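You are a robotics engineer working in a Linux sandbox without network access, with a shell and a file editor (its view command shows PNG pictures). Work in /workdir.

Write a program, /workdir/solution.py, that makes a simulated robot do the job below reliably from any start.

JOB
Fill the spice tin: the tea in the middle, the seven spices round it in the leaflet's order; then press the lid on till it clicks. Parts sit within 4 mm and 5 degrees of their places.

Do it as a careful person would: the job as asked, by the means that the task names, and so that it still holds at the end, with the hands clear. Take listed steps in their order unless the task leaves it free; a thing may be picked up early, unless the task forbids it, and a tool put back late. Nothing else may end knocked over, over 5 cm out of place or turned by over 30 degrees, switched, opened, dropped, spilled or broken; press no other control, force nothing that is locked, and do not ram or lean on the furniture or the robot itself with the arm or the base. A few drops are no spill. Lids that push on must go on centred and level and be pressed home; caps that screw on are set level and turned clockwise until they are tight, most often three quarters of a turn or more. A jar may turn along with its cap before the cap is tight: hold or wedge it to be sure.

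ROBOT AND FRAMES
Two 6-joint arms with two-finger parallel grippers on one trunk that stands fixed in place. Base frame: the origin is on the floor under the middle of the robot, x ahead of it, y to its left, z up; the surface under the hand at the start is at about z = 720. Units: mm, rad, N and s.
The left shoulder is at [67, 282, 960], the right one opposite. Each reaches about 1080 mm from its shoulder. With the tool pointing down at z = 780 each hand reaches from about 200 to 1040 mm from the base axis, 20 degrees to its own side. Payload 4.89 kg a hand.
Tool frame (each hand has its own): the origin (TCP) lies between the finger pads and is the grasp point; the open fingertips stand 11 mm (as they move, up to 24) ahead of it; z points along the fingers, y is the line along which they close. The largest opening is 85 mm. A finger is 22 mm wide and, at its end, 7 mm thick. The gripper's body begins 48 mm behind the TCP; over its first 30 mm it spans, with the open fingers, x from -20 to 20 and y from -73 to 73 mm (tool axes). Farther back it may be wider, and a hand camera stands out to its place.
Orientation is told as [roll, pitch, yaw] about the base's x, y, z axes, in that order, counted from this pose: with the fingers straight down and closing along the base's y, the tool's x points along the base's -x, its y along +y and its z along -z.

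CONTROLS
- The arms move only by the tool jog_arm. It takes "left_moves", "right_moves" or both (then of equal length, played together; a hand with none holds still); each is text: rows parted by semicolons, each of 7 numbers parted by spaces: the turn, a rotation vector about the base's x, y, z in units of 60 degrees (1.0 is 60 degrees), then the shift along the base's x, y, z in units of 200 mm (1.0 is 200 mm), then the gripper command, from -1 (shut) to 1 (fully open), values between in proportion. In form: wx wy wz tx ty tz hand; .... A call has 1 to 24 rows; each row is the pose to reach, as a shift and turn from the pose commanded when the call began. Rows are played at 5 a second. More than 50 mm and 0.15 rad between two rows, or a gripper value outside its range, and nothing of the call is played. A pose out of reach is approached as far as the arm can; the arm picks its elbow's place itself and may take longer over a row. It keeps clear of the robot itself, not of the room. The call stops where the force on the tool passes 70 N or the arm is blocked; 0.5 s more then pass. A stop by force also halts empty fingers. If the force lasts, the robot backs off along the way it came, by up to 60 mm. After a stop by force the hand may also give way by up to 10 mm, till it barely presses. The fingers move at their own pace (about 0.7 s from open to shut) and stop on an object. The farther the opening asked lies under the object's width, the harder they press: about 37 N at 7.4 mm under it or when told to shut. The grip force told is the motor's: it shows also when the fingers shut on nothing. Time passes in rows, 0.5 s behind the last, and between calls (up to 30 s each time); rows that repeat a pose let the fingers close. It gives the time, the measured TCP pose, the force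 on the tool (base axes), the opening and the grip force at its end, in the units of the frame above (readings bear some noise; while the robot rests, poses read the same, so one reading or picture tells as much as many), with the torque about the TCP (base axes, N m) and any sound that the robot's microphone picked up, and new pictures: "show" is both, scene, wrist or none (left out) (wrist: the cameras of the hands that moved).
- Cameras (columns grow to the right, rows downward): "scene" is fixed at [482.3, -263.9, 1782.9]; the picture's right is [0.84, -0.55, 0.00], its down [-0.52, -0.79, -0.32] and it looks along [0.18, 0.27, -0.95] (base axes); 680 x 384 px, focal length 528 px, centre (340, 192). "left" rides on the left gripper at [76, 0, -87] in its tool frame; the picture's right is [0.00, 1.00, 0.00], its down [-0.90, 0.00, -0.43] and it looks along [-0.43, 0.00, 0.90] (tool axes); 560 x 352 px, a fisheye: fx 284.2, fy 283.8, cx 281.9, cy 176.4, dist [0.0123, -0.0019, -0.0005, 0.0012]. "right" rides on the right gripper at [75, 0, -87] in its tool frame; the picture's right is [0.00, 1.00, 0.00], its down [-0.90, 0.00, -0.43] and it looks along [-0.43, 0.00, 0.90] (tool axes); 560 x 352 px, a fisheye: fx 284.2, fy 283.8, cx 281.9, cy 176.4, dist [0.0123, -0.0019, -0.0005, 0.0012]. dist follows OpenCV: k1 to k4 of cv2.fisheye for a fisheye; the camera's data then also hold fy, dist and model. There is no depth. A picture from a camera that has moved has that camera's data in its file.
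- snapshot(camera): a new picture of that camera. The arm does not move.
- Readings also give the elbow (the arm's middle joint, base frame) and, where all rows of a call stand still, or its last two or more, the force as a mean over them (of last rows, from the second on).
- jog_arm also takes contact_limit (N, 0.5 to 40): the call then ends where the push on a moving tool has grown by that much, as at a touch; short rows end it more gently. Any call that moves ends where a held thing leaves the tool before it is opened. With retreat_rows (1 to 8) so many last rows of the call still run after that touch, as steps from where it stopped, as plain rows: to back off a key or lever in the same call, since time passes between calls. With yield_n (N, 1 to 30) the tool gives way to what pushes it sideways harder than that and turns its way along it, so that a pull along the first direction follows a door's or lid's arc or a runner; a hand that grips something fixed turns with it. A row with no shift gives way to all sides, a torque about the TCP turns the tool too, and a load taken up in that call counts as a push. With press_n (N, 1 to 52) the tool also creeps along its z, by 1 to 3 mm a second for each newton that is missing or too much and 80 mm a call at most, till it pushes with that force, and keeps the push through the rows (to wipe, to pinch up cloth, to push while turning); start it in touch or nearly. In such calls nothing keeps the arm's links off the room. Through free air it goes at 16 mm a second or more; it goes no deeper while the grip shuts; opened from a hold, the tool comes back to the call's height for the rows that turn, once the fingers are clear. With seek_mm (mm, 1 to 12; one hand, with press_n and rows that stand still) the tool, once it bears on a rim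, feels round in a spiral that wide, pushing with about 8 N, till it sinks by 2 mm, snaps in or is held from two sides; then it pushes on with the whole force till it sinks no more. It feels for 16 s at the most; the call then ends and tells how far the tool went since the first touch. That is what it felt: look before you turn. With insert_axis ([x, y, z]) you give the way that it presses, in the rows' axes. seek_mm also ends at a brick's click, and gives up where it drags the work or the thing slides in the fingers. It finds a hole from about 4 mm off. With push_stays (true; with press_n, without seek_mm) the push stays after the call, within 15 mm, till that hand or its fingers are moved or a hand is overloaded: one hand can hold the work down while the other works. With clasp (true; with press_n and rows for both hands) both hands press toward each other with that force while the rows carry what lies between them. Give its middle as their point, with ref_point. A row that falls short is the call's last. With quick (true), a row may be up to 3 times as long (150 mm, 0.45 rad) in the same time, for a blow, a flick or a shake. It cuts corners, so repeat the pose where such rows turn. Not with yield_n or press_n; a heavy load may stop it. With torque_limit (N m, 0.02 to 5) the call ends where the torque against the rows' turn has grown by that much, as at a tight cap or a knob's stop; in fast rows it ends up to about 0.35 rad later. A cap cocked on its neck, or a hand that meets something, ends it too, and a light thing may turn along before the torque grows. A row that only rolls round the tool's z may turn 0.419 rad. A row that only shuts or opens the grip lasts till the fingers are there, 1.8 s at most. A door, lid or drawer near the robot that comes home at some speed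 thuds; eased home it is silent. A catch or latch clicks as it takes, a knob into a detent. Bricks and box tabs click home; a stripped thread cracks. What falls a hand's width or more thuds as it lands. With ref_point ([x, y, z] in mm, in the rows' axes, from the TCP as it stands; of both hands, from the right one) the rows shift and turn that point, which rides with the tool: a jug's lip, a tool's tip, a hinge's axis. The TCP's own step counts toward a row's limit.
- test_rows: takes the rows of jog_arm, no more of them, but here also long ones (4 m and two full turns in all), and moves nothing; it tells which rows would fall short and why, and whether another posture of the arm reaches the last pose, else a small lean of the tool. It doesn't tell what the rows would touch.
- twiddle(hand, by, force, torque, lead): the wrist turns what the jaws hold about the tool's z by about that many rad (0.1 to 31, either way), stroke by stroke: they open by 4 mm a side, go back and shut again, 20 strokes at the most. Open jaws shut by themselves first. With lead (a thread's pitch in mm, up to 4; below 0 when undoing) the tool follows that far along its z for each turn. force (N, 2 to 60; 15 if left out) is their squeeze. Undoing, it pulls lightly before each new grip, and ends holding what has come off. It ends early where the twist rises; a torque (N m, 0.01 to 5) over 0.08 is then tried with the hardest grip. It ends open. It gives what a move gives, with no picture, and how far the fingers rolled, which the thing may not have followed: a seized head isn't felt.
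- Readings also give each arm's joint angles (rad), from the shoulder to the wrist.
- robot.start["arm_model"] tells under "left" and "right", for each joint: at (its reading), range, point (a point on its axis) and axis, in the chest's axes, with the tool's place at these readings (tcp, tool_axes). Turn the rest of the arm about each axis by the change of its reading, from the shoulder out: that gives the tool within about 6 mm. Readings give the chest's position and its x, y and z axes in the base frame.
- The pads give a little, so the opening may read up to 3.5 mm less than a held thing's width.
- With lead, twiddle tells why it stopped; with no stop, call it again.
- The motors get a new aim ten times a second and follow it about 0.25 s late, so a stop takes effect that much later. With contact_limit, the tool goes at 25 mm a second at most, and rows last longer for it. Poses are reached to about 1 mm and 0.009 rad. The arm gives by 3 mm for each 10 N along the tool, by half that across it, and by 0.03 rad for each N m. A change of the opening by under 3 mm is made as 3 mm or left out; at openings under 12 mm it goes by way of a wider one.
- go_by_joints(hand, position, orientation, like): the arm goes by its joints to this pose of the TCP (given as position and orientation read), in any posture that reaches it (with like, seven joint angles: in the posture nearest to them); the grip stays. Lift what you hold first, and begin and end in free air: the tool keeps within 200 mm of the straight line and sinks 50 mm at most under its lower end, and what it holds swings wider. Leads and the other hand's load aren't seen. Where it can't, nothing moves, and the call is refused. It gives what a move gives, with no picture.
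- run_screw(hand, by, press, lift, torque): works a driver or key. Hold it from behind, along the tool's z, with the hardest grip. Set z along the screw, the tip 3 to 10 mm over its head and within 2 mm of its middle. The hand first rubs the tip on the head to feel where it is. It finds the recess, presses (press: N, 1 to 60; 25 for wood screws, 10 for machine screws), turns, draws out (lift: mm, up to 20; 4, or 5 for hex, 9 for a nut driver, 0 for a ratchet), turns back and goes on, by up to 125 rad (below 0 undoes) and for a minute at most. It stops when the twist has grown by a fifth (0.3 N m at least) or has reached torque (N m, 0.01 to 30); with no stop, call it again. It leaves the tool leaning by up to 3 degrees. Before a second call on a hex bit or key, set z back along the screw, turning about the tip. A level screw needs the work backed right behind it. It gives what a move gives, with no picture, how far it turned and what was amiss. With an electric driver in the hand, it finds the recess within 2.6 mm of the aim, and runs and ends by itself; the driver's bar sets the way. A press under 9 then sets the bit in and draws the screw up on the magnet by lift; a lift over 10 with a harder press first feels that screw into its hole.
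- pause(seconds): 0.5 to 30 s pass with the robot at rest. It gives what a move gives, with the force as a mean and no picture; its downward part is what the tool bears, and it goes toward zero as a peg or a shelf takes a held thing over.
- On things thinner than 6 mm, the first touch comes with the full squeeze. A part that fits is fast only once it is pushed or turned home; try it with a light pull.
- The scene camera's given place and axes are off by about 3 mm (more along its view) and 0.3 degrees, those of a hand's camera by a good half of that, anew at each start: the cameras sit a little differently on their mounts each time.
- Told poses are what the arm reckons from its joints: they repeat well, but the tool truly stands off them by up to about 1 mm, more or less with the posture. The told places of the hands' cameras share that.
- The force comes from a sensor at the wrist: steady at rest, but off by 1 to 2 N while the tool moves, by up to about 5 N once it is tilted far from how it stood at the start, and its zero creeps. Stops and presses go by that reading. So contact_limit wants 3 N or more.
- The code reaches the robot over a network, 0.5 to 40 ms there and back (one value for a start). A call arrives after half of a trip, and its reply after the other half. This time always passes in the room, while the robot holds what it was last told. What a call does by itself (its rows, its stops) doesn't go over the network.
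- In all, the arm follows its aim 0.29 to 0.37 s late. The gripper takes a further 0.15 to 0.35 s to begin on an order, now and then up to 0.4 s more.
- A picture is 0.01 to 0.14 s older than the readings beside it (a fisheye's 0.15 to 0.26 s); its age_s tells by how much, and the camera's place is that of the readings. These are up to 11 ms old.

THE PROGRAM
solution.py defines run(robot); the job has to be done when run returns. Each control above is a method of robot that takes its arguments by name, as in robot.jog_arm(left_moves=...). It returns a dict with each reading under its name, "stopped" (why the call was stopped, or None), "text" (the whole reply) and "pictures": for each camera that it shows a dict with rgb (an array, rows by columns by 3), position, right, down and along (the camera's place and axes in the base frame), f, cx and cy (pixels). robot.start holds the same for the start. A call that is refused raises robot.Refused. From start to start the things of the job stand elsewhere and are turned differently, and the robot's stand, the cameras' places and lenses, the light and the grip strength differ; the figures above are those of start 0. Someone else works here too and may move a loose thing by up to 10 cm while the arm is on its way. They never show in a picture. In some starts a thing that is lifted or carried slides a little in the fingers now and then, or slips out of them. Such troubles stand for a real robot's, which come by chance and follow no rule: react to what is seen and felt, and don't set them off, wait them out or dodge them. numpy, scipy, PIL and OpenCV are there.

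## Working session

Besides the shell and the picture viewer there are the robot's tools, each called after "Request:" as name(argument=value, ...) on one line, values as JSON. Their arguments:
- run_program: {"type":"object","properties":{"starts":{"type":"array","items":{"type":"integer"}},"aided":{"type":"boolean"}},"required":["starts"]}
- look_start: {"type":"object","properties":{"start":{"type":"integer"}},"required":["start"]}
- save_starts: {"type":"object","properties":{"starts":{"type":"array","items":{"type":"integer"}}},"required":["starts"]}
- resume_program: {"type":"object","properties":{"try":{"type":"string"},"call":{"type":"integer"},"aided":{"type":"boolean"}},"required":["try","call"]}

Start 0 reads:
clock: 0.0
left_position: [573.4, 313.4, 1047.8]
left_orientation: [0.0, 0.0, 0.0]
left_ft_force: [0.0, 0.0, 0.0]
left_torque: [0.0, 0.0, 0.0]
left_width: 85.2
left_grasp_force: 0.2
left_joint angles: [-0.054, 0.063, 0.0, 1.752, 1.813, 1.571, -0.054]
left_elbow: [87.1, 414.1, 1384.1]
right_position: [635.3, -198.3, 1028.4]
right_orientation: [0.0, 0.0, 0.0]
right_ft_force: [0.0, 0.0, 0.0]
right_torque: [0.0, 0.0, 0.0]
right_width: 85.2
right_grasp_force: 0.0
right_joint angles: [0.148, 0.291, 0.0, 1.529, 1.82, 1.571, 0.15]
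right_elbow: [178.8, -394.9, 1367.2]
chest position: [-0.0, -0.0, 960.1]
chest axes: [[1.0, 0.0, 0.0], [0.0, 1.0, 0.0], [0.0, 0.0, 1.0]]
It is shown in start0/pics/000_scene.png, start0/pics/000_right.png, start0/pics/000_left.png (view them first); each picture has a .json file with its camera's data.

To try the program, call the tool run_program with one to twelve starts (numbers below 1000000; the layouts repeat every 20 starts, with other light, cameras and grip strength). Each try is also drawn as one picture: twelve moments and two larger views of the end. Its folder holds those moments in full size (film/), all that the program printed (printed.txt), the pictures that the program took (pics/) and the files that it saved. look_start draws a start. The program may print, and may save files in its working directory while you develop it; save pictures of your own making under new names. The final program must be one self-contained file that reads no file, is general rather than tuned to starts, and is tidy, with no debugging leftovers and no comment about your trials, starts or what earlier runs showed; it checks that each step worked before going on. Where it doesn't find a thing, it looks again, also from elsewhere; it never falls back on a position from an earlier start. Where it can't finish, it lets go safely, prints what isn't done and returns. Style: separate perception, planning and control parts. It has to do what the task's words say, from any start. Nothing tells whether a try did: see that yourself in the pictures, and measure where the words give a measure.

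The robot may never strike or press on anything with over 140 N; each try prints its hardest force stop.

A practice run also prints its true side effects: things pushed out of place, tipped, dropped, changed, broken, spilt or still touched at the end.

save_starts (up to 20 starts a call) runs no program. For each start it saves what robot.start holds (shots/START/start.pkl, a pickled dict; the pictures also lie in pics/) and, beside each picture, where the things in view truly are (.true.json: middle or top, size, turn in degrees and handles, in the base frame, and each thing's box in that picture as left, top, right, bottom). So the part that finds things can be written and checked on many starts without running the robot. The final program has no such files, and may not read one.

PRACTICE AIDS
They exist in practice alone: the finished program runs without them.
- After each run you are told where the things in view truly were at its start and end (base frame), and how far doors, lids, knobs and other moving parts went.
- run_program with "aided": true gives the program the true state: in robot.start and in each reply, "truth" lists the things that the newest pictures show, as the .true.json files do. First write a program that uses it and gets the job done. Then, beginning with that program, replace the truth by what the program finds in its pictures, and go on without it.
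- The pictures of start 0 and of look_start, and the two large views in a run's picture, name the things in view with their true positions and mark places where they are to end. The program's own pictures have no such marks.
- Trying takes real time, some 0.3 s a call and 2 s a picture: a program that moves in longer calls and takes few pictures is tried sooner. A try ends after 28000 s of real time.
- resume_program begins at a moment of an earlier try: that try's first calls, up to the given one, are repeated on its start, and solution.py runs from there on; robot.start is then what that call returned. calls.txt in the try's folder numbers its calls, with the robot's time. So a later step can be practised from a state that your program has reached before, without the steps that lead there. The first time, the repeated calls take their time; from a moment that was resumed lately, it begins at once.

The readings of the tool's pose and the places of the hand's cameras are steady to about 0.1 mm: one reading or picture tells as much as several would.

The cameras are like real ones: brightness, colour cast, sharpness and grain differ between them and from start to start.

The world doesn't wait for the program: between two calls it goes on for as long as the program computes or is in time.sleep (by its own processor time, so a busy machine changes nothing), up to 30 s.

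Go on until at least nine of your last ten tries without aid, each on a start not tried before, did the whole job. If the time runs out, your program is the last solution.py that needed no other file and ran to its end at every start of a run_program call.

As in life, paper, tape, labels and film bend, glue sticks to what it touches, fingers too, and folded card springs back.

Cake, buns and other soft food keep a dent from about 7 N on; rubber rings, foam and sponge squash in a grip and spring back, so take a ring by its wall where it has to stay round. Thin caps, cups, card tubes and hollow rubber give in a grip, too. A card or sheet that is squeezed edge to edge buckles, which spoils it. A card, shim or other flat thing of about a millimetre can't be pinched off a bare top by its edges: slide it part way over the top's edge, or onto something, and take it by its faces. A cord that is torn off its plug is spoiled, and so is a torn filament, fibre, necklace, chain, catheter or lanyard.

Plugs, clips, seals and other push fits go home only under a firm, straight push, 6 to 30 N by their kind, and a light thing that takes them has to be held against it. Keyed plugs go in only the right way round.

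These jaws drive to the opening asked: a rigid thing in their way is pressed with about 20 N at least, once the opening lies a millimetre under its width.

```bash
cd /workdir; ls -laR . | head -50; cat start0/pics/*.json; nproc; python3 -V
```

```text
.:
total 16
drwxr-xr-x  4 agent agent 4096 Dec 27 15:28 .
drwxr-xr-x 22 root  root  4096 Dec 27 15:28 ..
drwxr-xr-x  2 agent agent 4096 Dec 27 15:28 pics
drwxr-xr-x  3 agent agent 4096 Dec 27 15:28 start0

./pics:
total 8
drwxr-xr-x 2 agent agent 4096 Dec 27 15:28 .
drwxr-xr-x 4 agent agent 4096 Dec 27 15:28 ..

./start0:
total 12
drwxr-xr-x 3 agent agent 4096 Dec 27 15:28 .
drwxr-xr-x 4 agent agent 4096 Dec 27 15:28 ..
drwxr-xr-x 2 agent agent 4096 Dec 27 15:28 pics

./start0/pics:
total 1040
drwxr-xr-x 2 agent agent   4096 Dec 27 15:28 .
drwxr-xr-x 3 agent agent   4096 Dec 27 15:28 ..
-rw-r--r-- 1 agent agent    272 Jan  1  1970 000_left.json
-rw-r--r-- 1 agent agent 322804 Jan  1  1970 000_left.png
-rw-r--r-- 1 agent agent    273 Jan  1  1970 000_right.json
-rw-r--r-- 1 agent agent 279099 Jan  1  1970 000_right.png
-rw-r--r-- 1 agent agent    196 Jan  1  1970 000_scene.json
-rw-r--r-- 1 agent agent 437146 Jan  1  1970 000_scene.png
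{"position": [498.0, 312.6, 1134.7], "right": [0.0007, 1.0, -0.0004], "down": [0.9021, -0.0006, 0.4315], "along": [0.4315, -0.0007, -0.9021], "f": 284.2, "cx": 281.9, "cy": 176.4, "fy": 283.8, "dist": [0.0123, -0.0019, -0.0005, 0.0012], "model": "fisheye", "age_s": 0.231}{"position": [560.5, -197.8, 1115.5], "right": [0.0011, 1.0, -0.0002], "down": [0.9021, -0.0008, 0.4315], "along": [0.4315, -0.0007, -0.9021], "f": 284.2, "cx": 281.9, "cy": 176.4, "fy": 283.8, "dist": [0.0123, -0.0019, -0.0005, 0.0012], "model": "fisheye", "age_s": 0.196}{"position": [482.3, -263.9, 1782.9], "right": [0.8382, -0.5453, 0.0], "down": [-0.516, -0.7932, -0.3234], "along": [0.1764, 0.2711, -0.9463], "f": 527.5, "cx": 340.0, "cy": 192.0, "age_s": 0.039}2
Python 3.13.15
```

View /workdir/start0/pics/000_scene.png

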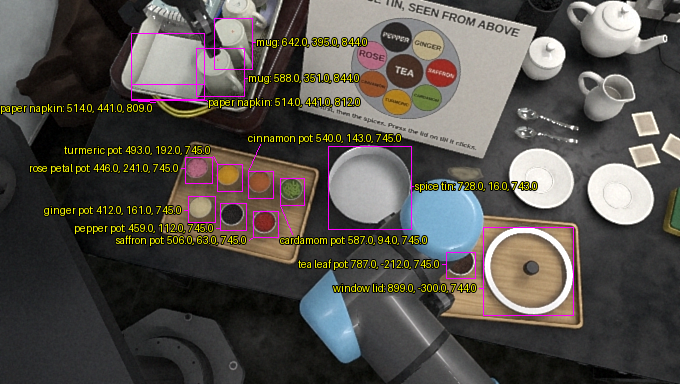

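View /workdir/start0/pics/000_right.png

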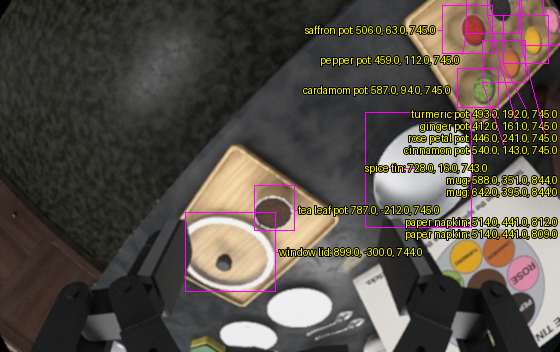

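View /workdir/start0/pics/000_left.png

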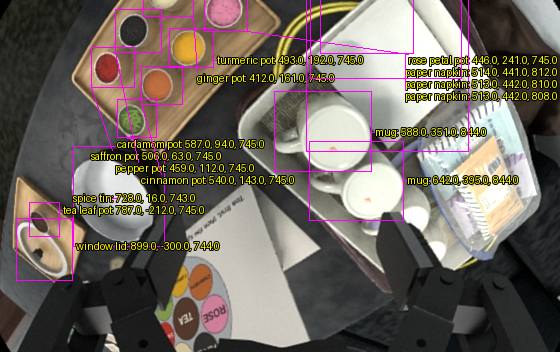

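Request:
save_starts(starts=[0,1,2,3,4,5,6,7,8,9,10,11,12,13,14,15,16,17,18,19])

```text
shots/0: start.pkl, pics/000_scene.true.json, pics/000_right.true.json, pics/000_left.true.json
shots/1: start.pkl, pics/000_scene.true.json, pics/000_right.true.json, pics/000_left.true.json
shots/2: start.pkl, pics/000_scene.true.json, pics/000_right.true.json, pics/000_left.true.json
shots/3: start.pkl, pics/000_scene.true.json, pics/000_right.true.json, pics/000_left.true.json
shots/4: start.pkl, pics/000_scene.true.json, pics/000_right.true.json, pics/000_left.true.json
shots/5: start.pkl, pics/000_scene.true.json, pics/000_right.true.json, pics/000_left.true.json
shots/6: start.pkl, pics/000_scene.true.json, pics/000_right.true.json, pics/000_left.true.json
shots/7: start.pkl, pics/000_scene.true.json, pics/000_right.true.json, pics/000_left.true.json
shots/8: start.pkl, pics/000_scene.true.json, pics/000_right.true.json, pics/000_left.true.json
shots/9: start.pkl, pics/000_scene.true.json, pics/000_right.true.json, pics/000_left.true.json
shots/10: start.pkl, pics/000_scene.true.json, pics/000_right.true.json, pics/000_left.true.json
shots/11: start.pkl, pics/000_scene.true.json, pics/000_right.true.json, pics/000_left.true.json
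shots/12: start.pkl, pics/000_scene.true.json, pics/000_right.true.json, pics/000_left.true.json
shots/13: start.pkl, pics/000_scene.true.json, pics/000_right.true.json, pics/000_left.true.json
shots/14: start.pkl, pics/000_scene.true.json, pics/000_right.true.json, pics/000_left.true.json
shots/15: start.pkl, pics/000_scene.true.json, pics/000_right.true.json, pics/000_left.true.json
shots/16: start.pkl, pics/000_scene.true.json, pics/000_right.true.json, pics/000_left.true.json
shots/17: start.pkl, pics/000_scene.true.json, pics/000_right.true.json, pics/000_left.true.json
shots/18: start.pkl, pics/000_scene.true.json, pics/000_right.true.json, pics/000_left.true.json
shots/19: start.pkl, pics/000_scene.true.json, pics/000_right.true.json, pics/000_left.true.json
```

Request:
look_start(start=1)

```text
clock: 0.0
left_position: [653.9, 443.1, 995.6]
left_orientation: [0.0, -0.002, 0.0]
left_ft_force: [0.0, 0.0, 0.0]
left_torque: [0.0, 0.0, 0.0]
left_width: 85.2
left_grasp_force: 0.1
left_joint angles: [-0.265, 0.262, 0.0, 1.655, 1.918, 1.571, -0.267]
left_elbow: [168.0, 441.9, 1370.9]
right_position: [552.4, -90.9, 1044.5]
right_orientation: [0.0, 0.0, 0.004]
right_ft_force: [0.0, 0.0, 0.0]
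right_torque: [0.0, 0.0, 0.0]
right_width: 85.2
right_grasp_force: 0.0
right_joint angles: [0.361, 0.225, 0.0, 1.571, 1.796, 1.571, 0.358]
right_elbow: [145.9, -380.1, 1373.9]
chest position: [0.3, -0.1, 960.0]
chest axes: [[1.0, 0.0004, 0.0], [-0.0004, 1.0, 0.0], [0.0, 0.0, 1.0]]
pictures: runs/002_start1/pics/000_scene.png, runs/002_start1/pics/000_right.png, runs/002_start1/pics/000_left.png
```

```bash
cd /workdir; ls shots/0 shots/0/pics; cat shots/0/pics/000_scene.true.json; echo; python3 -c "
import pickle
d=pickle.load(open('shots/0/start.pkl','rb'))
for k,v in d.items():
    if k=='pictures':
        for c,p in v.items(): print(c,{a:(b if a!='rgb' else b.shape) for a,b in p.items()})
    else: print(k,':',v)
"; pip list 2>/dev/null
```

```text
shots/0:
pics
start.pkl

shots/0/pics:
000_left.json
000_left.png
000_left.true.json
000_right.json
000_right.png
000_right.true.json
000_scene.json
000_scene.png
000_scene.true.json
{"time_s": 0.0, "things": [{"name": "spice tin", "centre": [728.0, 16.0, 743.0], "size": [169.0, 169.0, 46.0], "yaw": 137.0, "tilt": 0, "foot_top_z": [720.0, 766.0], "box": [328, 146, 411, 229]}, {"name": "turmeric pot", "centre": [493.0, 192.0, 745.0], "size": [47.0, 47.0, 38.0], "yaw": -46.0, "tilt": 0, "foot_top_z": [726.0, 764.0], "box": [217, 164, 242, 191]}, {"name": "cardamom pot", "centre": [587.0, 94.0, 745.0], "size": [47.0, 47.0, 38.0], "yaw": 4.0, "tilt": 0, "foot_top_z": [726.0, 764.0], "box": [280, 178, 304, 205]}, {"name": "saffron pot", "centre": [506.0, 63.0, 745.0], "size": [47.0, 47.0, 38.0], "yaw": 54.0, "tilt": 0, "foot_top_z": [726.0, 764.0], "box": [253, 211, 278, 237]}, {"name": "ginger pot", "centre": [412.0, 161.0, 745.0], "size": [47.0, 47.0, 38.0], "yaw": 104.0, "tilt": 0, "foot_top_z": [726.0, 764.0], "box": [188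, 196, 215, 222]}, {"name": "pepper pot", "centre": [459.0, 112.0, 745.0], "size": [47.0, 47.0, 38.0], "yaw": 154.0, "tilt": 0, "foot_top_z": [726.0, 764.0], "box": [220, 203, 246, 230]}, {"name": "rose petal pot", "centre": [446.0, 241.0, 745.0], "size": [47.0, 47.0, 38.0], "yaw": -156.0, "tilt": 0, "foot_top_z": [726.0, 764.0], "box": [185, 157, 212, 183]}, {"name": "cinnamon pot", "centre": [540.0, 143.0, 745.0], "size": [47.0, 47.0, 38.0], "yaw": -106.0, "tilt": 0, "foot_top_z": [726.0, 764.0], "box": [248, 171, 273, 198]}, {"name": "tea leaf pot", "centre": [787.0, -212.0, 745.0], "size": [58.0, 58.0, 38.0], "yaw": -48.0, "tilt": 0, "foot_top_z": [726.0, 764.0], "box": [446, 252, 475, 278]}, {"name": "window lid", "centre": [899.0, -300.0, 744.0], "size": [176.0, 176.0, 37.0], "yaw": -38.0, "tilt": 0, "foot_top_z": [726.0, 763.0], "box": [483, 227, 573, 315]}, {"name": "mug", "centre": [588.0, 351.0, 844.0], "size": [98.0, 68.0, 80.0], "yaw": -69.0, "tilt": 180, "foot_top_z": [804.0, 884.0], "handles": [[604.0, 309.0, 835.0]], "box": [196, 48, 244, 96]}, {"name": "mug", "centre": [642.0, 395.0, 844.0], "size": [98.0, 68.0, 80.0], "yaw": -83.0, "tilt": 180, "foot_top_z": [804.0, 884.0], "handles": [[647.0, 350.0, 835.0]], "box": [214, 18, 252, 69]}, {"name": "paper napkin", "centre": [514.0, 441.0, 812.0], "corners": [[618.0, 449.0, 808.0], [521.0, 545.0, 808.0], [417.0, 441.0, 837.0], [512.0, 343.0, 834.0]], "top_z": 837.0, "own_corners": [[417.0, 441.0, 837.0], [512.0, 343.0, 834.0], [618.0, 449.0, 808.0], [521.0, 545.0, 808.0]], "lies_open": 1.0, "box": [131, 33, 204, 99]}, {"name": "paper napkin", "centre": [513.0, 442.0, 810.0], "corners": [[617.0, 450.0, 807.0], [521.0, 546.0, 807.0], [417.0, 441.0, 835.0], [511.0, 343.0, 832.0]], "top_z": 835.0, "own_corners":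 [[417.0, 441.0, 835.0], [511.0, 343.0, 832.0], [617.0, 450.0, 807.0], [521.0, 546.0, 807.0]], "lies_open": 0.98}, {"name": "paper napkin", "centre": [514.0, 441.0, 809.0], "corners": [[618.0, 449.0, 806.0], [521.0, 545.0, 806.0], [417.0, 440.0, 833.0], [511.0, 343.0, 831.0]], "top_z": 833.0, "own_corners": [[417.0, 440.0, 833.0], [511.0, 343.0, 831.0], [618.0, 449.0, 806.0], [521.0, 545.0, 806.0]], "lies_open": 1.0, "box": [131, 84, 204, 100]}, {"name": "paper napkin", "centre": [513.0, 442.0, 808.0], "corners": [[617.0, 450.0, 805.0], [520.0, 546.0, 805.0], [416.0, 440.0, 832.0], [511.0, 343.0, 829.0]], "top_z": 832.0, "own_corners": [[416.0, 440.0, 832.0], [511.0, 343.0, 829.0], [617.0, 450.0, 805.0], [520.0, 546.0, 805.0]], "lies_open": 0.97}]}
stopped : None
text : clock: 0.0
left_position: [573.4, 313.4, 1047.8]
left_orientation: [0.0, 0.0, 0.0]
left_ft_force: [0.0, 0.0, 0.0]
left_torque: [0.0, 0.0, 0.0]
left_width: 85.2
left_grasp_force: 0.2
left_joint angles: [-0.054, 0.063, 0.0, 1.752, 1.813, 1.571, -0.054]
left_elbow: [87.1, 414.1, 1384.1]
right_position: [635.3, -198.3, 1028.4]
right_orientation: [0.0, 0.0, 0.0]
right_ft_force: [0.0, 0.0, 0.0]
right_torque: [0.0, 0.0, 0.0]
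right_width: 85.2
right_grasp_force: 0.0
right_joint angles: [0.148, 0.291, 0.0, 1.529, 1.82, 1.571, 0.15]
right_elbow: [178.8, -394.9, 1367.2]
chest position: [-0.0, -0.0, 960.1]
chest axes: [[1.0, 0.0, 0.0], [0.0, 1.0, 0.0], [0.0, 0.0, 1.0]]
clock : 0.0
left_position : [573.4, 313.4, 1047.8]
left_orientation : [0.0, 0.0, 0.0]
left_ft_force : [0.0, 0.0, 0.0]
left_torque : [0.0, 0.0, 0.0]
left_width : 85.2
left_grasp_force : 0.2
left_joint angles : [-0.054, 0.063, 0.0, 1.752, 1.813, 1.571, -0.054]
left_elbow : [87.1, 414.1, 1384.1]
right_position : [635.3, -198.3, 1028.4]
right_orientation : [0.0, 0.0, 0.0]
right_ft_force : [0.0, 0.0, 0.0]
right_torque : [0.0, 0.0, 0.0]
right_width : 85.2
right_grasp_force : 0.0
right_joint angles : [0.148, 0.291, 0.0, 1.529, 1.82, 1.571, 0.15]
right_elbow : [178.8, -394.9, 1367.2]
chest position : [-0.0, -0.0, 960.1]
chest axes : [[1.0, 0.0, 0.0], [0.0, 1.0, 0.0], [0.0, 0.0, 1.0]]
scene {'position': array([ 482.3, -263.9, 1782.9]), 'right': array([ 0.8382, -0.5453,  0.    ]), 'down': array([-0.516 , -0.7932, -0.3234]), 'along': array([ 0.1764,  0.2711, -0.9463]), 'f': 527.5, 'cx': 340.0, 'cy': 192.0, 'age_s': 0.039, 'rgb': (384, 680, 3)}
right {'position': array([ 560.5, -197.8, 1115.5]), 'right': array([ 1.1e-03,  1.0e+00, -2.0e-04]), 'down': array([ 9.021e-01, -8.000e-04,  4.315e-01]), 'along': array([ 4.315e-01, -7.000e-04, -9.021e-01]), 'f': 284.2, 'cx': 281.9, 'cy': 176.4, 'fy': 283.8, 'dist': array([ 0.0123, -0.0019, -0.0005,  0.0012]), 'model': 'fisheye', 'age_s': 0.196, 'rgb': (352, 560, 3)}
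left {'position': array([ 498. ,  312.6, 1134.7]), 'right': array([ 7.e-04,  1.e+00, -4.e-04]), 'down': array([ 9.021e-01, -6.000e-04,  4.315e-01]), 'along': array([ 4.315e-01, -7.000e-04, -9.021e-01]), 'f': 284.2, 'cx': 281.9, 'cy': 176.4, 'fy': 283.8, 'dist': array([ 0.0123, -0.0019, -0.0005,  0.0012]), 'model': 'fisheye', 'age_s': 0.231, 'rgb': (352, 560, 3)}
arm_model : {'left': {'at': [-0.05358, 0.06213, 0.0, 1.75144, 1.8141, 1.57045, -0.05376], 'range': [[-2.96706, 2.96706], [-1.65806, 1.95477], [0.0, 0.0], [0.03491, 2.86234], [-1.15192, 4.76475], [-2.96706, 2.96706], [-3.05433, 3.05433]], 'point': [[60.0, 420.0, 0.0], [67.4, 282.2, 0.0], [67.4, 282.2, 0.0], [86.7, 414.4, 424.2], [466.7, 434.8, 329.9], [473.5, 308.0, 329.9], [573.4, 313.3, 230.0]], 'axis': [[0.0, 0.0, -1.0], [-0.0536, 0.9986, 0.0], [0.0, 0.0, 0.0], [-0.0536, 0.9986, 0.0], [0.0536, -0.9986, 0.0], [0.9986, 0.0536, 0.0006], [-0.0006, 0.0004, 1.0]], 'slides': [False, False, False, False, False, False, False], 'tcp': [573.5, 313.3, 88.0], 'tool_axes': [[-1.0, 0.0, -0.0006], [0.0, 1.0, -0.0004], [0.0006, -0.0004, -1.0]]}, 'right': {'at': [0.14888, 0.29077, 0.0, 1.52961, 1.82108, 1.57097, 0.14923], 'range': [[-2.96706, 2.96706], [-1.65806, 1.95477], [0.0, 0.0], [0.03491, 2.86234], [-1.15192, 4.76475], [-2.96706, 2.96706], [-3.05433, 3.05433]], 'point': [[60.0, -420.0, 0.0], [39.5, -283.5, 0.0], [39.5, -283.5, 0.0], [179.5, -395.0, 407.2], [555.1, -338.7, 310.3], [536.3, -213.1, 310.3], [635.2, -198.3, 210.4]], 'axis': [[0.0, 0.0, 1.0], [-0.1483, 0.9889, 0.0], [0.0, 0.0, 0.0], [-0.1483, 0.9889, 0.0], [0.1483, -0.9889, 0.0], [-0.9889, -0.1483, -0.0006], [0.0006, 0.0, -1.0]], 'slides': [False, False, False, False, False, False, False], 'tcp': [635.3, -198.3, 68.3], 'tool_axes': [[-1.0, 0.0004, -0.0006], [0.0004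, 1.0, 0.0], [0.0006, 0.0, -1.0]]}}
```

View /workdir/runs/002_start1/pics/000_scene.png

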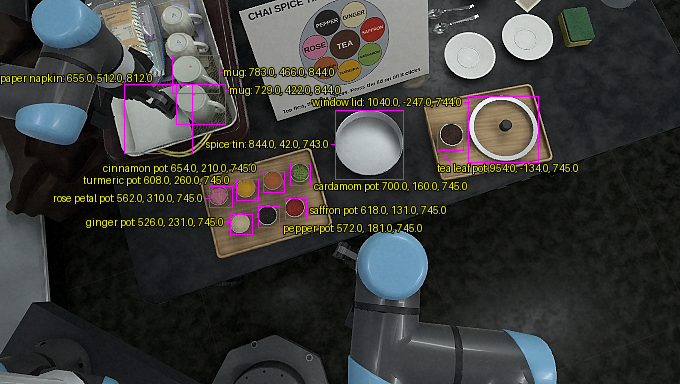

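```bash
cd /workdir; mkdir -p dev; cat > dev/mont.py <<'E'
import pickle, numpy as np, cv2, json
for g in range(4):
    ims=[]
    for s in range(g*5,g*5+5):
        d=pickle.load(open(f'shots/{s}/start.pkl','rb'))
        im=d['pictures']['scene']['rgb'].copy()
        cv2.putText(im,str(s),(5,25),0,0.9,(255,255,0),2)
        ims.append(im)
    ims.append(np.zeros_like(ims[0]))
    m=np.vstack([np.hstack(ims[i:i+2]) for i in (0,2,4)])
    cv2.imwrite(f'dev/m{g}.png',m[...,::-1])
for s in range(20):
    t=json.load(open(f'shots/{s}/pics/000_scene.true.json'))
    d=pickle.load(open(f'shots/{s}/start.pkl','rb'))
    print(s, d['left_position'], d['right_position'], d['pictures']['scene']['position'], d['pictures']['scene']['f'])
    print('   ', '; '.join(f"{x['name'][:6]} {[int(v) for v in x['centre']]} {int(x['size'][0])},{int(x['size'][2])}" + (f" y{x['yaw']}" if x['name'] in('spice tin','window lid') else '') for x in t['things'] if 'pot' in x['name'] or x['name'] in('spice tin','window lid')))
E
python3 dev/mont.py
```

```text
0 [573.4, 313.4, 1047.8] [635.3, -198.3, 1028.4] [ 482.3 -263.9 1782.9] 527.5
    spice  [728, 16, 743] 169,46 y137.0; turmer [493, 192, 745] 47,38; cardam [587, 94, 745] 47,38; saffro [506, 63, 745] 47,38; ginger [412, 161, 745] 47,38; pepper [459, 112, 745] 47,38; rose p [446, 241, 745] 47,38; cinnam [540, 143, 745] 47,38; tea le [787, -212, 745] 58,38; window [899, -300, 744] 176,37 y-38.0
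1 [653.9, 443.1, 995.6] [552.4, -90.9, 1044.5] [ 507.3  -52.  1823.3] 445.9
    spice  [844, 42, 743] 169,46 y-142.0; turmer [608, 260, 745] 47,38; cardam [700, 160, 745] 47,38; saffro [618, 131, 745] 47,38; ginger [526, 231, 745] 47,38; pepper [572, 181, 745] 47,38; rose p [562, 310, 745] 47,38; cinnam [654, 210, 745] 47,38; tea le [954, -134, 745] 58,38; window [1040, -247, 744] 176,37 y-53.0
2 [669.9, 239.7, 992.2] [667.2, -263.6, 1007.6] [ 375.1 -134.5 1798.2] 424.5
    spice  [652, -67, 743] 169,46 y35.0; turmer [439, 152, 745] 47,38; cardam [534, 55, 745] 47,38; saffro [453, 23, 745] 47,38; ginger [358, 120, 745] 47,38; pepper [406, 72, 745] 47,38; rose p [392, 200, 745] 47,38; cinnam [487, 103, 745] 47,38; tea le [754, -233, 745] 58,38; window [857, -331, 744] 176,37 y-44.0
3 [706.9, 348.0, 981.7] [527.7, -187.8, 988.2] [ 524.  -307.  1784.3] 527.5
    spice  [665, -47, 743] 169,46 y-48.0; turmer [458, 186, 745] 47,38; cardam [573, 113, 745] 47,38; saffro [502, 64, 745] 47,38; ginger [386, 136, 745] 47,38; pepper [444, 100, 745] 47,38; rose p [400, 222, 745] 47,38; cinnam [515, 150, 745] 47,38; tea le [797, -197, 745] 58,38; window [902, -293, 744] 176,37 y-43.0
4 [660.1, 259.0, 1000.9] [689.4, -373.8, 1052.4] [ 330.  -278.5 2102.7] 527.5
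    spice  [688, -116, 743] 169,46 y39.0; turmer [523, 146, 745] 47,38; cardam [619, 50, 745] 47,38; saffro [539, 18, 745] 47,38; ginger [442, 114, 745] 47,38; pepper [490, 66, 745] 47,38; rose p [475, 194, 745] 47,38; cinnam [571, 98, 745] 47,38; tea le [830, -241, 745] 58,38; window [923, -349, 744] 176,37 y-50.0
5 [678.1, 319.2, 1040.4] [575.4, -204.5, 980.8] [ 732.  -433.8 1755.4] 379.2
    spice  [786, -32, 743] 169,46 y-69.0; turmer [555, 207, 745] 47,38; cardam [647, 108, 745] 47,38; saffro [566, 78, 745] 47,38; ginger [473, 178, 745] 47,38; pepper [519, 128, 745] 47,38; rose p [509, 257, 745] 47,38; cinnam [601, 158, 745] 47,38; tea le [860, -234, 745] 58,38; window [964, -331, 744] 176,37 y-43.0
6 [556.2, 364.2, 1025.5] [666.7, -185.3, 967.0] [1152.1 -774.4 1118.6] 523.5
    spice  [724, 38, 743] 169,46 y-142.0; turmer [480, 279, 745] 47,38; cardam [576, 183, 745] 47,38; saffro [496, 150, 745] 47,38; ginger [399, 246, 745] 47,38; pepper [448, 198, 745] 47,38; rose p [432, 327, 745] 47,38; cinnam [528, 231, 745] 47,38; tea le [799, -152, 745] 58,38; window [909, -242, 744] 176,37 y-39.0
7 [610.1, 369.9, 1065.0] [573.3, -193.1, 1048.1] [ 587.  -191.5 1823.5] 520.0
    spice  [850, -37, 743] 169,46 y-121.0; turmer [653, 227, 745] 47,38; cardam [751, 133, 745] 47,38; saffro [671, 99, 745] 47,38; ginger [573, 193, 745] 47,38; pepper [622, 146, 745] 47,38; rose p [605, 274, 745] 47,38; cinnam [702, 180, 745] 47,38; tea le [999, -174, 745] 58,38; window [1088, -285, 744] 176,37 y-51.0
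8 [625.0, 274.7, 1028.9] [648.6, -319.5, 1018.8] [ 512.4 -436.5 1774. ] 527.5
    spice  [770, -56, 743] 169,46 y-54.0; turmer [508, 166, 745] 47,38; cardam [613, 79, 745] 47,38; saffro [535, 39, 745] 47,38; ginger [431, 126, 745] 47,38; pepper [483, 82, 745] 47,38; rose p [455, 209, 745] 47,38; cinnam [560, 122, 745] 47,38; tea le [862, -248, 745] 58,38; window [961, -350, 744] 176,37 y-46.0
9 [521.2, 344.1, 1015.2] [607.3, -229.4, 1069.8] [ 530.2 -149.3 1782.2] 472.6
    spice  [717, -19, 743] 169,46 y39.0; turmer [561, 252, 745] 47,38; cardam [652, 150, 745] 47,38; saffro [569, 123, 745] 47,38; ginger [479, 224, 745] 47,38; pepper [524, 174, 745] 47,38; rose p [516, 303, 745] 47,38; cinnam [607, 201, 745] 47,38; tea le [868, -158, 745] 58,38; window [975, -253, 744] 176,37 y-42.0
10 [651.8, 272.1, 1022.8] [575.6, -213.1, 1061.4] [ 653.5 -265.7 1794.7] 524.8
    spice  [814, -10, 743] 169,46 y33.0; turmer [592, 223, 745] 47,38; cardam [685, 124, 745] 47,38; saffro [603, 94, 745] 47,38; ginger [510, 193, 745] 47,38; pepper [557, 144, 745] 47,38; rose p [545, 273, 745] 47,38; cinnam [638, 173, 745] 47,38; tea le [908, -180, 745] 58,38; window [1008, -280, 744] 176,37 y-45.0
11 [700.2, 387.8, 1057.3] [620.6, -145.4, 1021.7] [ 492.7 -107.8 1792.8] 461.6
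    spice  [840, 32, 743] 169,46 y-24.0; turmer [583, 239, 745] 47,38; cardam [679, 143, 745] 47,38; saffro [599, 111, 745] 47,38; ginger [503, 207, 745] 47,38; pepper [551, 159, 745] 47,38; rose p [535, 288, 745] 47,38; cinnam [631, 191, 745] 47,38; tea le [931, -129, 745] 58,38; window [1037, -224, 744] 176,37 y-42.0
12 [639.9, 164.4, 1003.2] [710.4, -282.5, 1004.5] [ 428.9 -132.8 1758. ] 429.5
    spice  [752, -121, 743] 169,46 y-49.0; turmer [563, 116, 745] 47,38; cardam [651, 13, 745] 47,38; saffro [568, -13, 745] 47,38; ginger [480, 90, 745] 47,38; pepper [524, 38, 745] 47,38; rose p [519, 168, 745] 47,38; cinnam [607, 64, 745] 47,38; tea le [834, -264, 745] 58,38; window [941, -357, 744] 176,37 y-41.0
13 [613.5, 416.8, 992.8] [541.5, -144.9, 990.7] [ 583.3 -176.  1815.3] 527.5
    spice  [753, 14, 743] 169,46 y-66.0; turmer [544, 275, 745] 47,38; cardam [637, 175, 745] 47,38; saffro [555, 146, 745] 47,38; ginger [463, 245, 745] 47,38; pepper [509, 195, 745] 47,38; rose p [498, 324, 745] 47,38; cinnam [591, 225, 745] 47,38; tea le [889, -138, 745] 58,38; window [980, -247, 744] 176,37 y-50.0
14 [644.7, 271.6, 1003.5] [538.7, -156.2, 1070.2] [ 705.7 -420.7 1765.3] 500.4
    spice  [858, -21, 743] 169,46 y-45.0; turmer [597, 212, 745] 47,38; cardam [669, 96, 745] 47,38; saffro [583, 83, 745] 47,38; ginger [511, 199, 745] 47,38; pepper [547, 141, 745] 47,38; rose p [561, 269, 745] 47,38; cinnam [633, 154, 745] 47,38; tea le [931, -190, 745] 58,38; window [1020, -301, 744] 176,37 y-52.0
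15 [576.9, 330.7, 1005.7] [536.0, -162.6, 1000.9] [ 350.4 -116.2 1754.6] 448.5
    spice  [768, 30, 743] 169,46 y-44.0; turmer [532, 255, 745] 47,38; cardam [642, 174, 745] 47,38; saffro [567, 130, 745] 47,38; ginger [457, 210, 745] 47,38; pepper [512, 170, 745] 47,38; rose p [477, 295, 745] 47,38; cinnam [587, 214, 745] 47,38; tea le [874, -123, 745] 58,38; window [969, -228, 744] 176,37 y-48.0
16 [642.4, 326.1, 1063.9] [585.5, -253.0, 1041.7] [ 322.2 -117.9 1768.5] 347.7
    spice  [651, -6, 743] 169,46 y-38.0; turmer [410, 183, 745] 47,38; cardam [511, 92, 745] 47,38; saffro [432, 55, 745] 47,38; ginger [331, 146, 745] 47,38; pepper [381, 101, 745] 47,38; rose p [359, 228, 745] 47,38; cinnam [460, 137, 745] 47,38; tea le [714, -180, 745] 58,38; window [816, -279, 744] 176,37 y-44.0
17 [522.4, 348.3, 1017.4] [625.9, -156.3, 1033.8] [ 230.6  259.9 1615. ] 431.7
    spice  [742, 18, 743] 169,46 y28.0; turmer [545, 266, 745] 47,38; cardam [650, 180, 745] 47,38; saffro [573, 140, 745] 47,38; ginger [468, 226, 745] 47,38; pepper [521, 183, 745] 47,38; rose p [492, 309, 745] 47,38; cinnam [597, 223, 745] 47,38; tea le [835, -134, 745] 58,38; window [936, -233, 744] 176,37 y-44.0
18 [604.0, 378.8, 1009.1] [521.9, -205.2, 1031.0] [ 724.1 -295.1 1815.2] 404.9
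    spice  [795, -26, 743] 169,46 y-60.0; turmer [573, 222, 745] 47,38; cardam [673, 131, 745] 47,38; saffro [594, 95, 745] 47,38; ginger [494, 186, 745] 47,38; pepper [544, 140, 745] 47,38; rose p [522, 268, 745] 47,38; cinnam [623, 177, 745] 47,38; tea le [906, -195, 745] 58,38; window [1006, -296, 744] 176,37 y-45.0
19 [555.9, 248.9, 1018.0] [612.8, -260.9, 1026.5] [ 528.2 -231.8 1774.9] 521.8
    spice  [819, -71, 743] 169,46 y-38.0; turmer [632, 179, 745] 47,38; cardam [719, 75, 745] 47,38; saffro [636, 49, 745] 47,38; ginger [549, 154, 745] 47,38; pepper [593, 102, 745] 47,38; rose p [588, 231, 745] 47,38; cinnam [676, 127, 745] 47,38; tea le [939, -214, 745] 58,38; window [1032, -322, 744] 176,37 y-49.0
```

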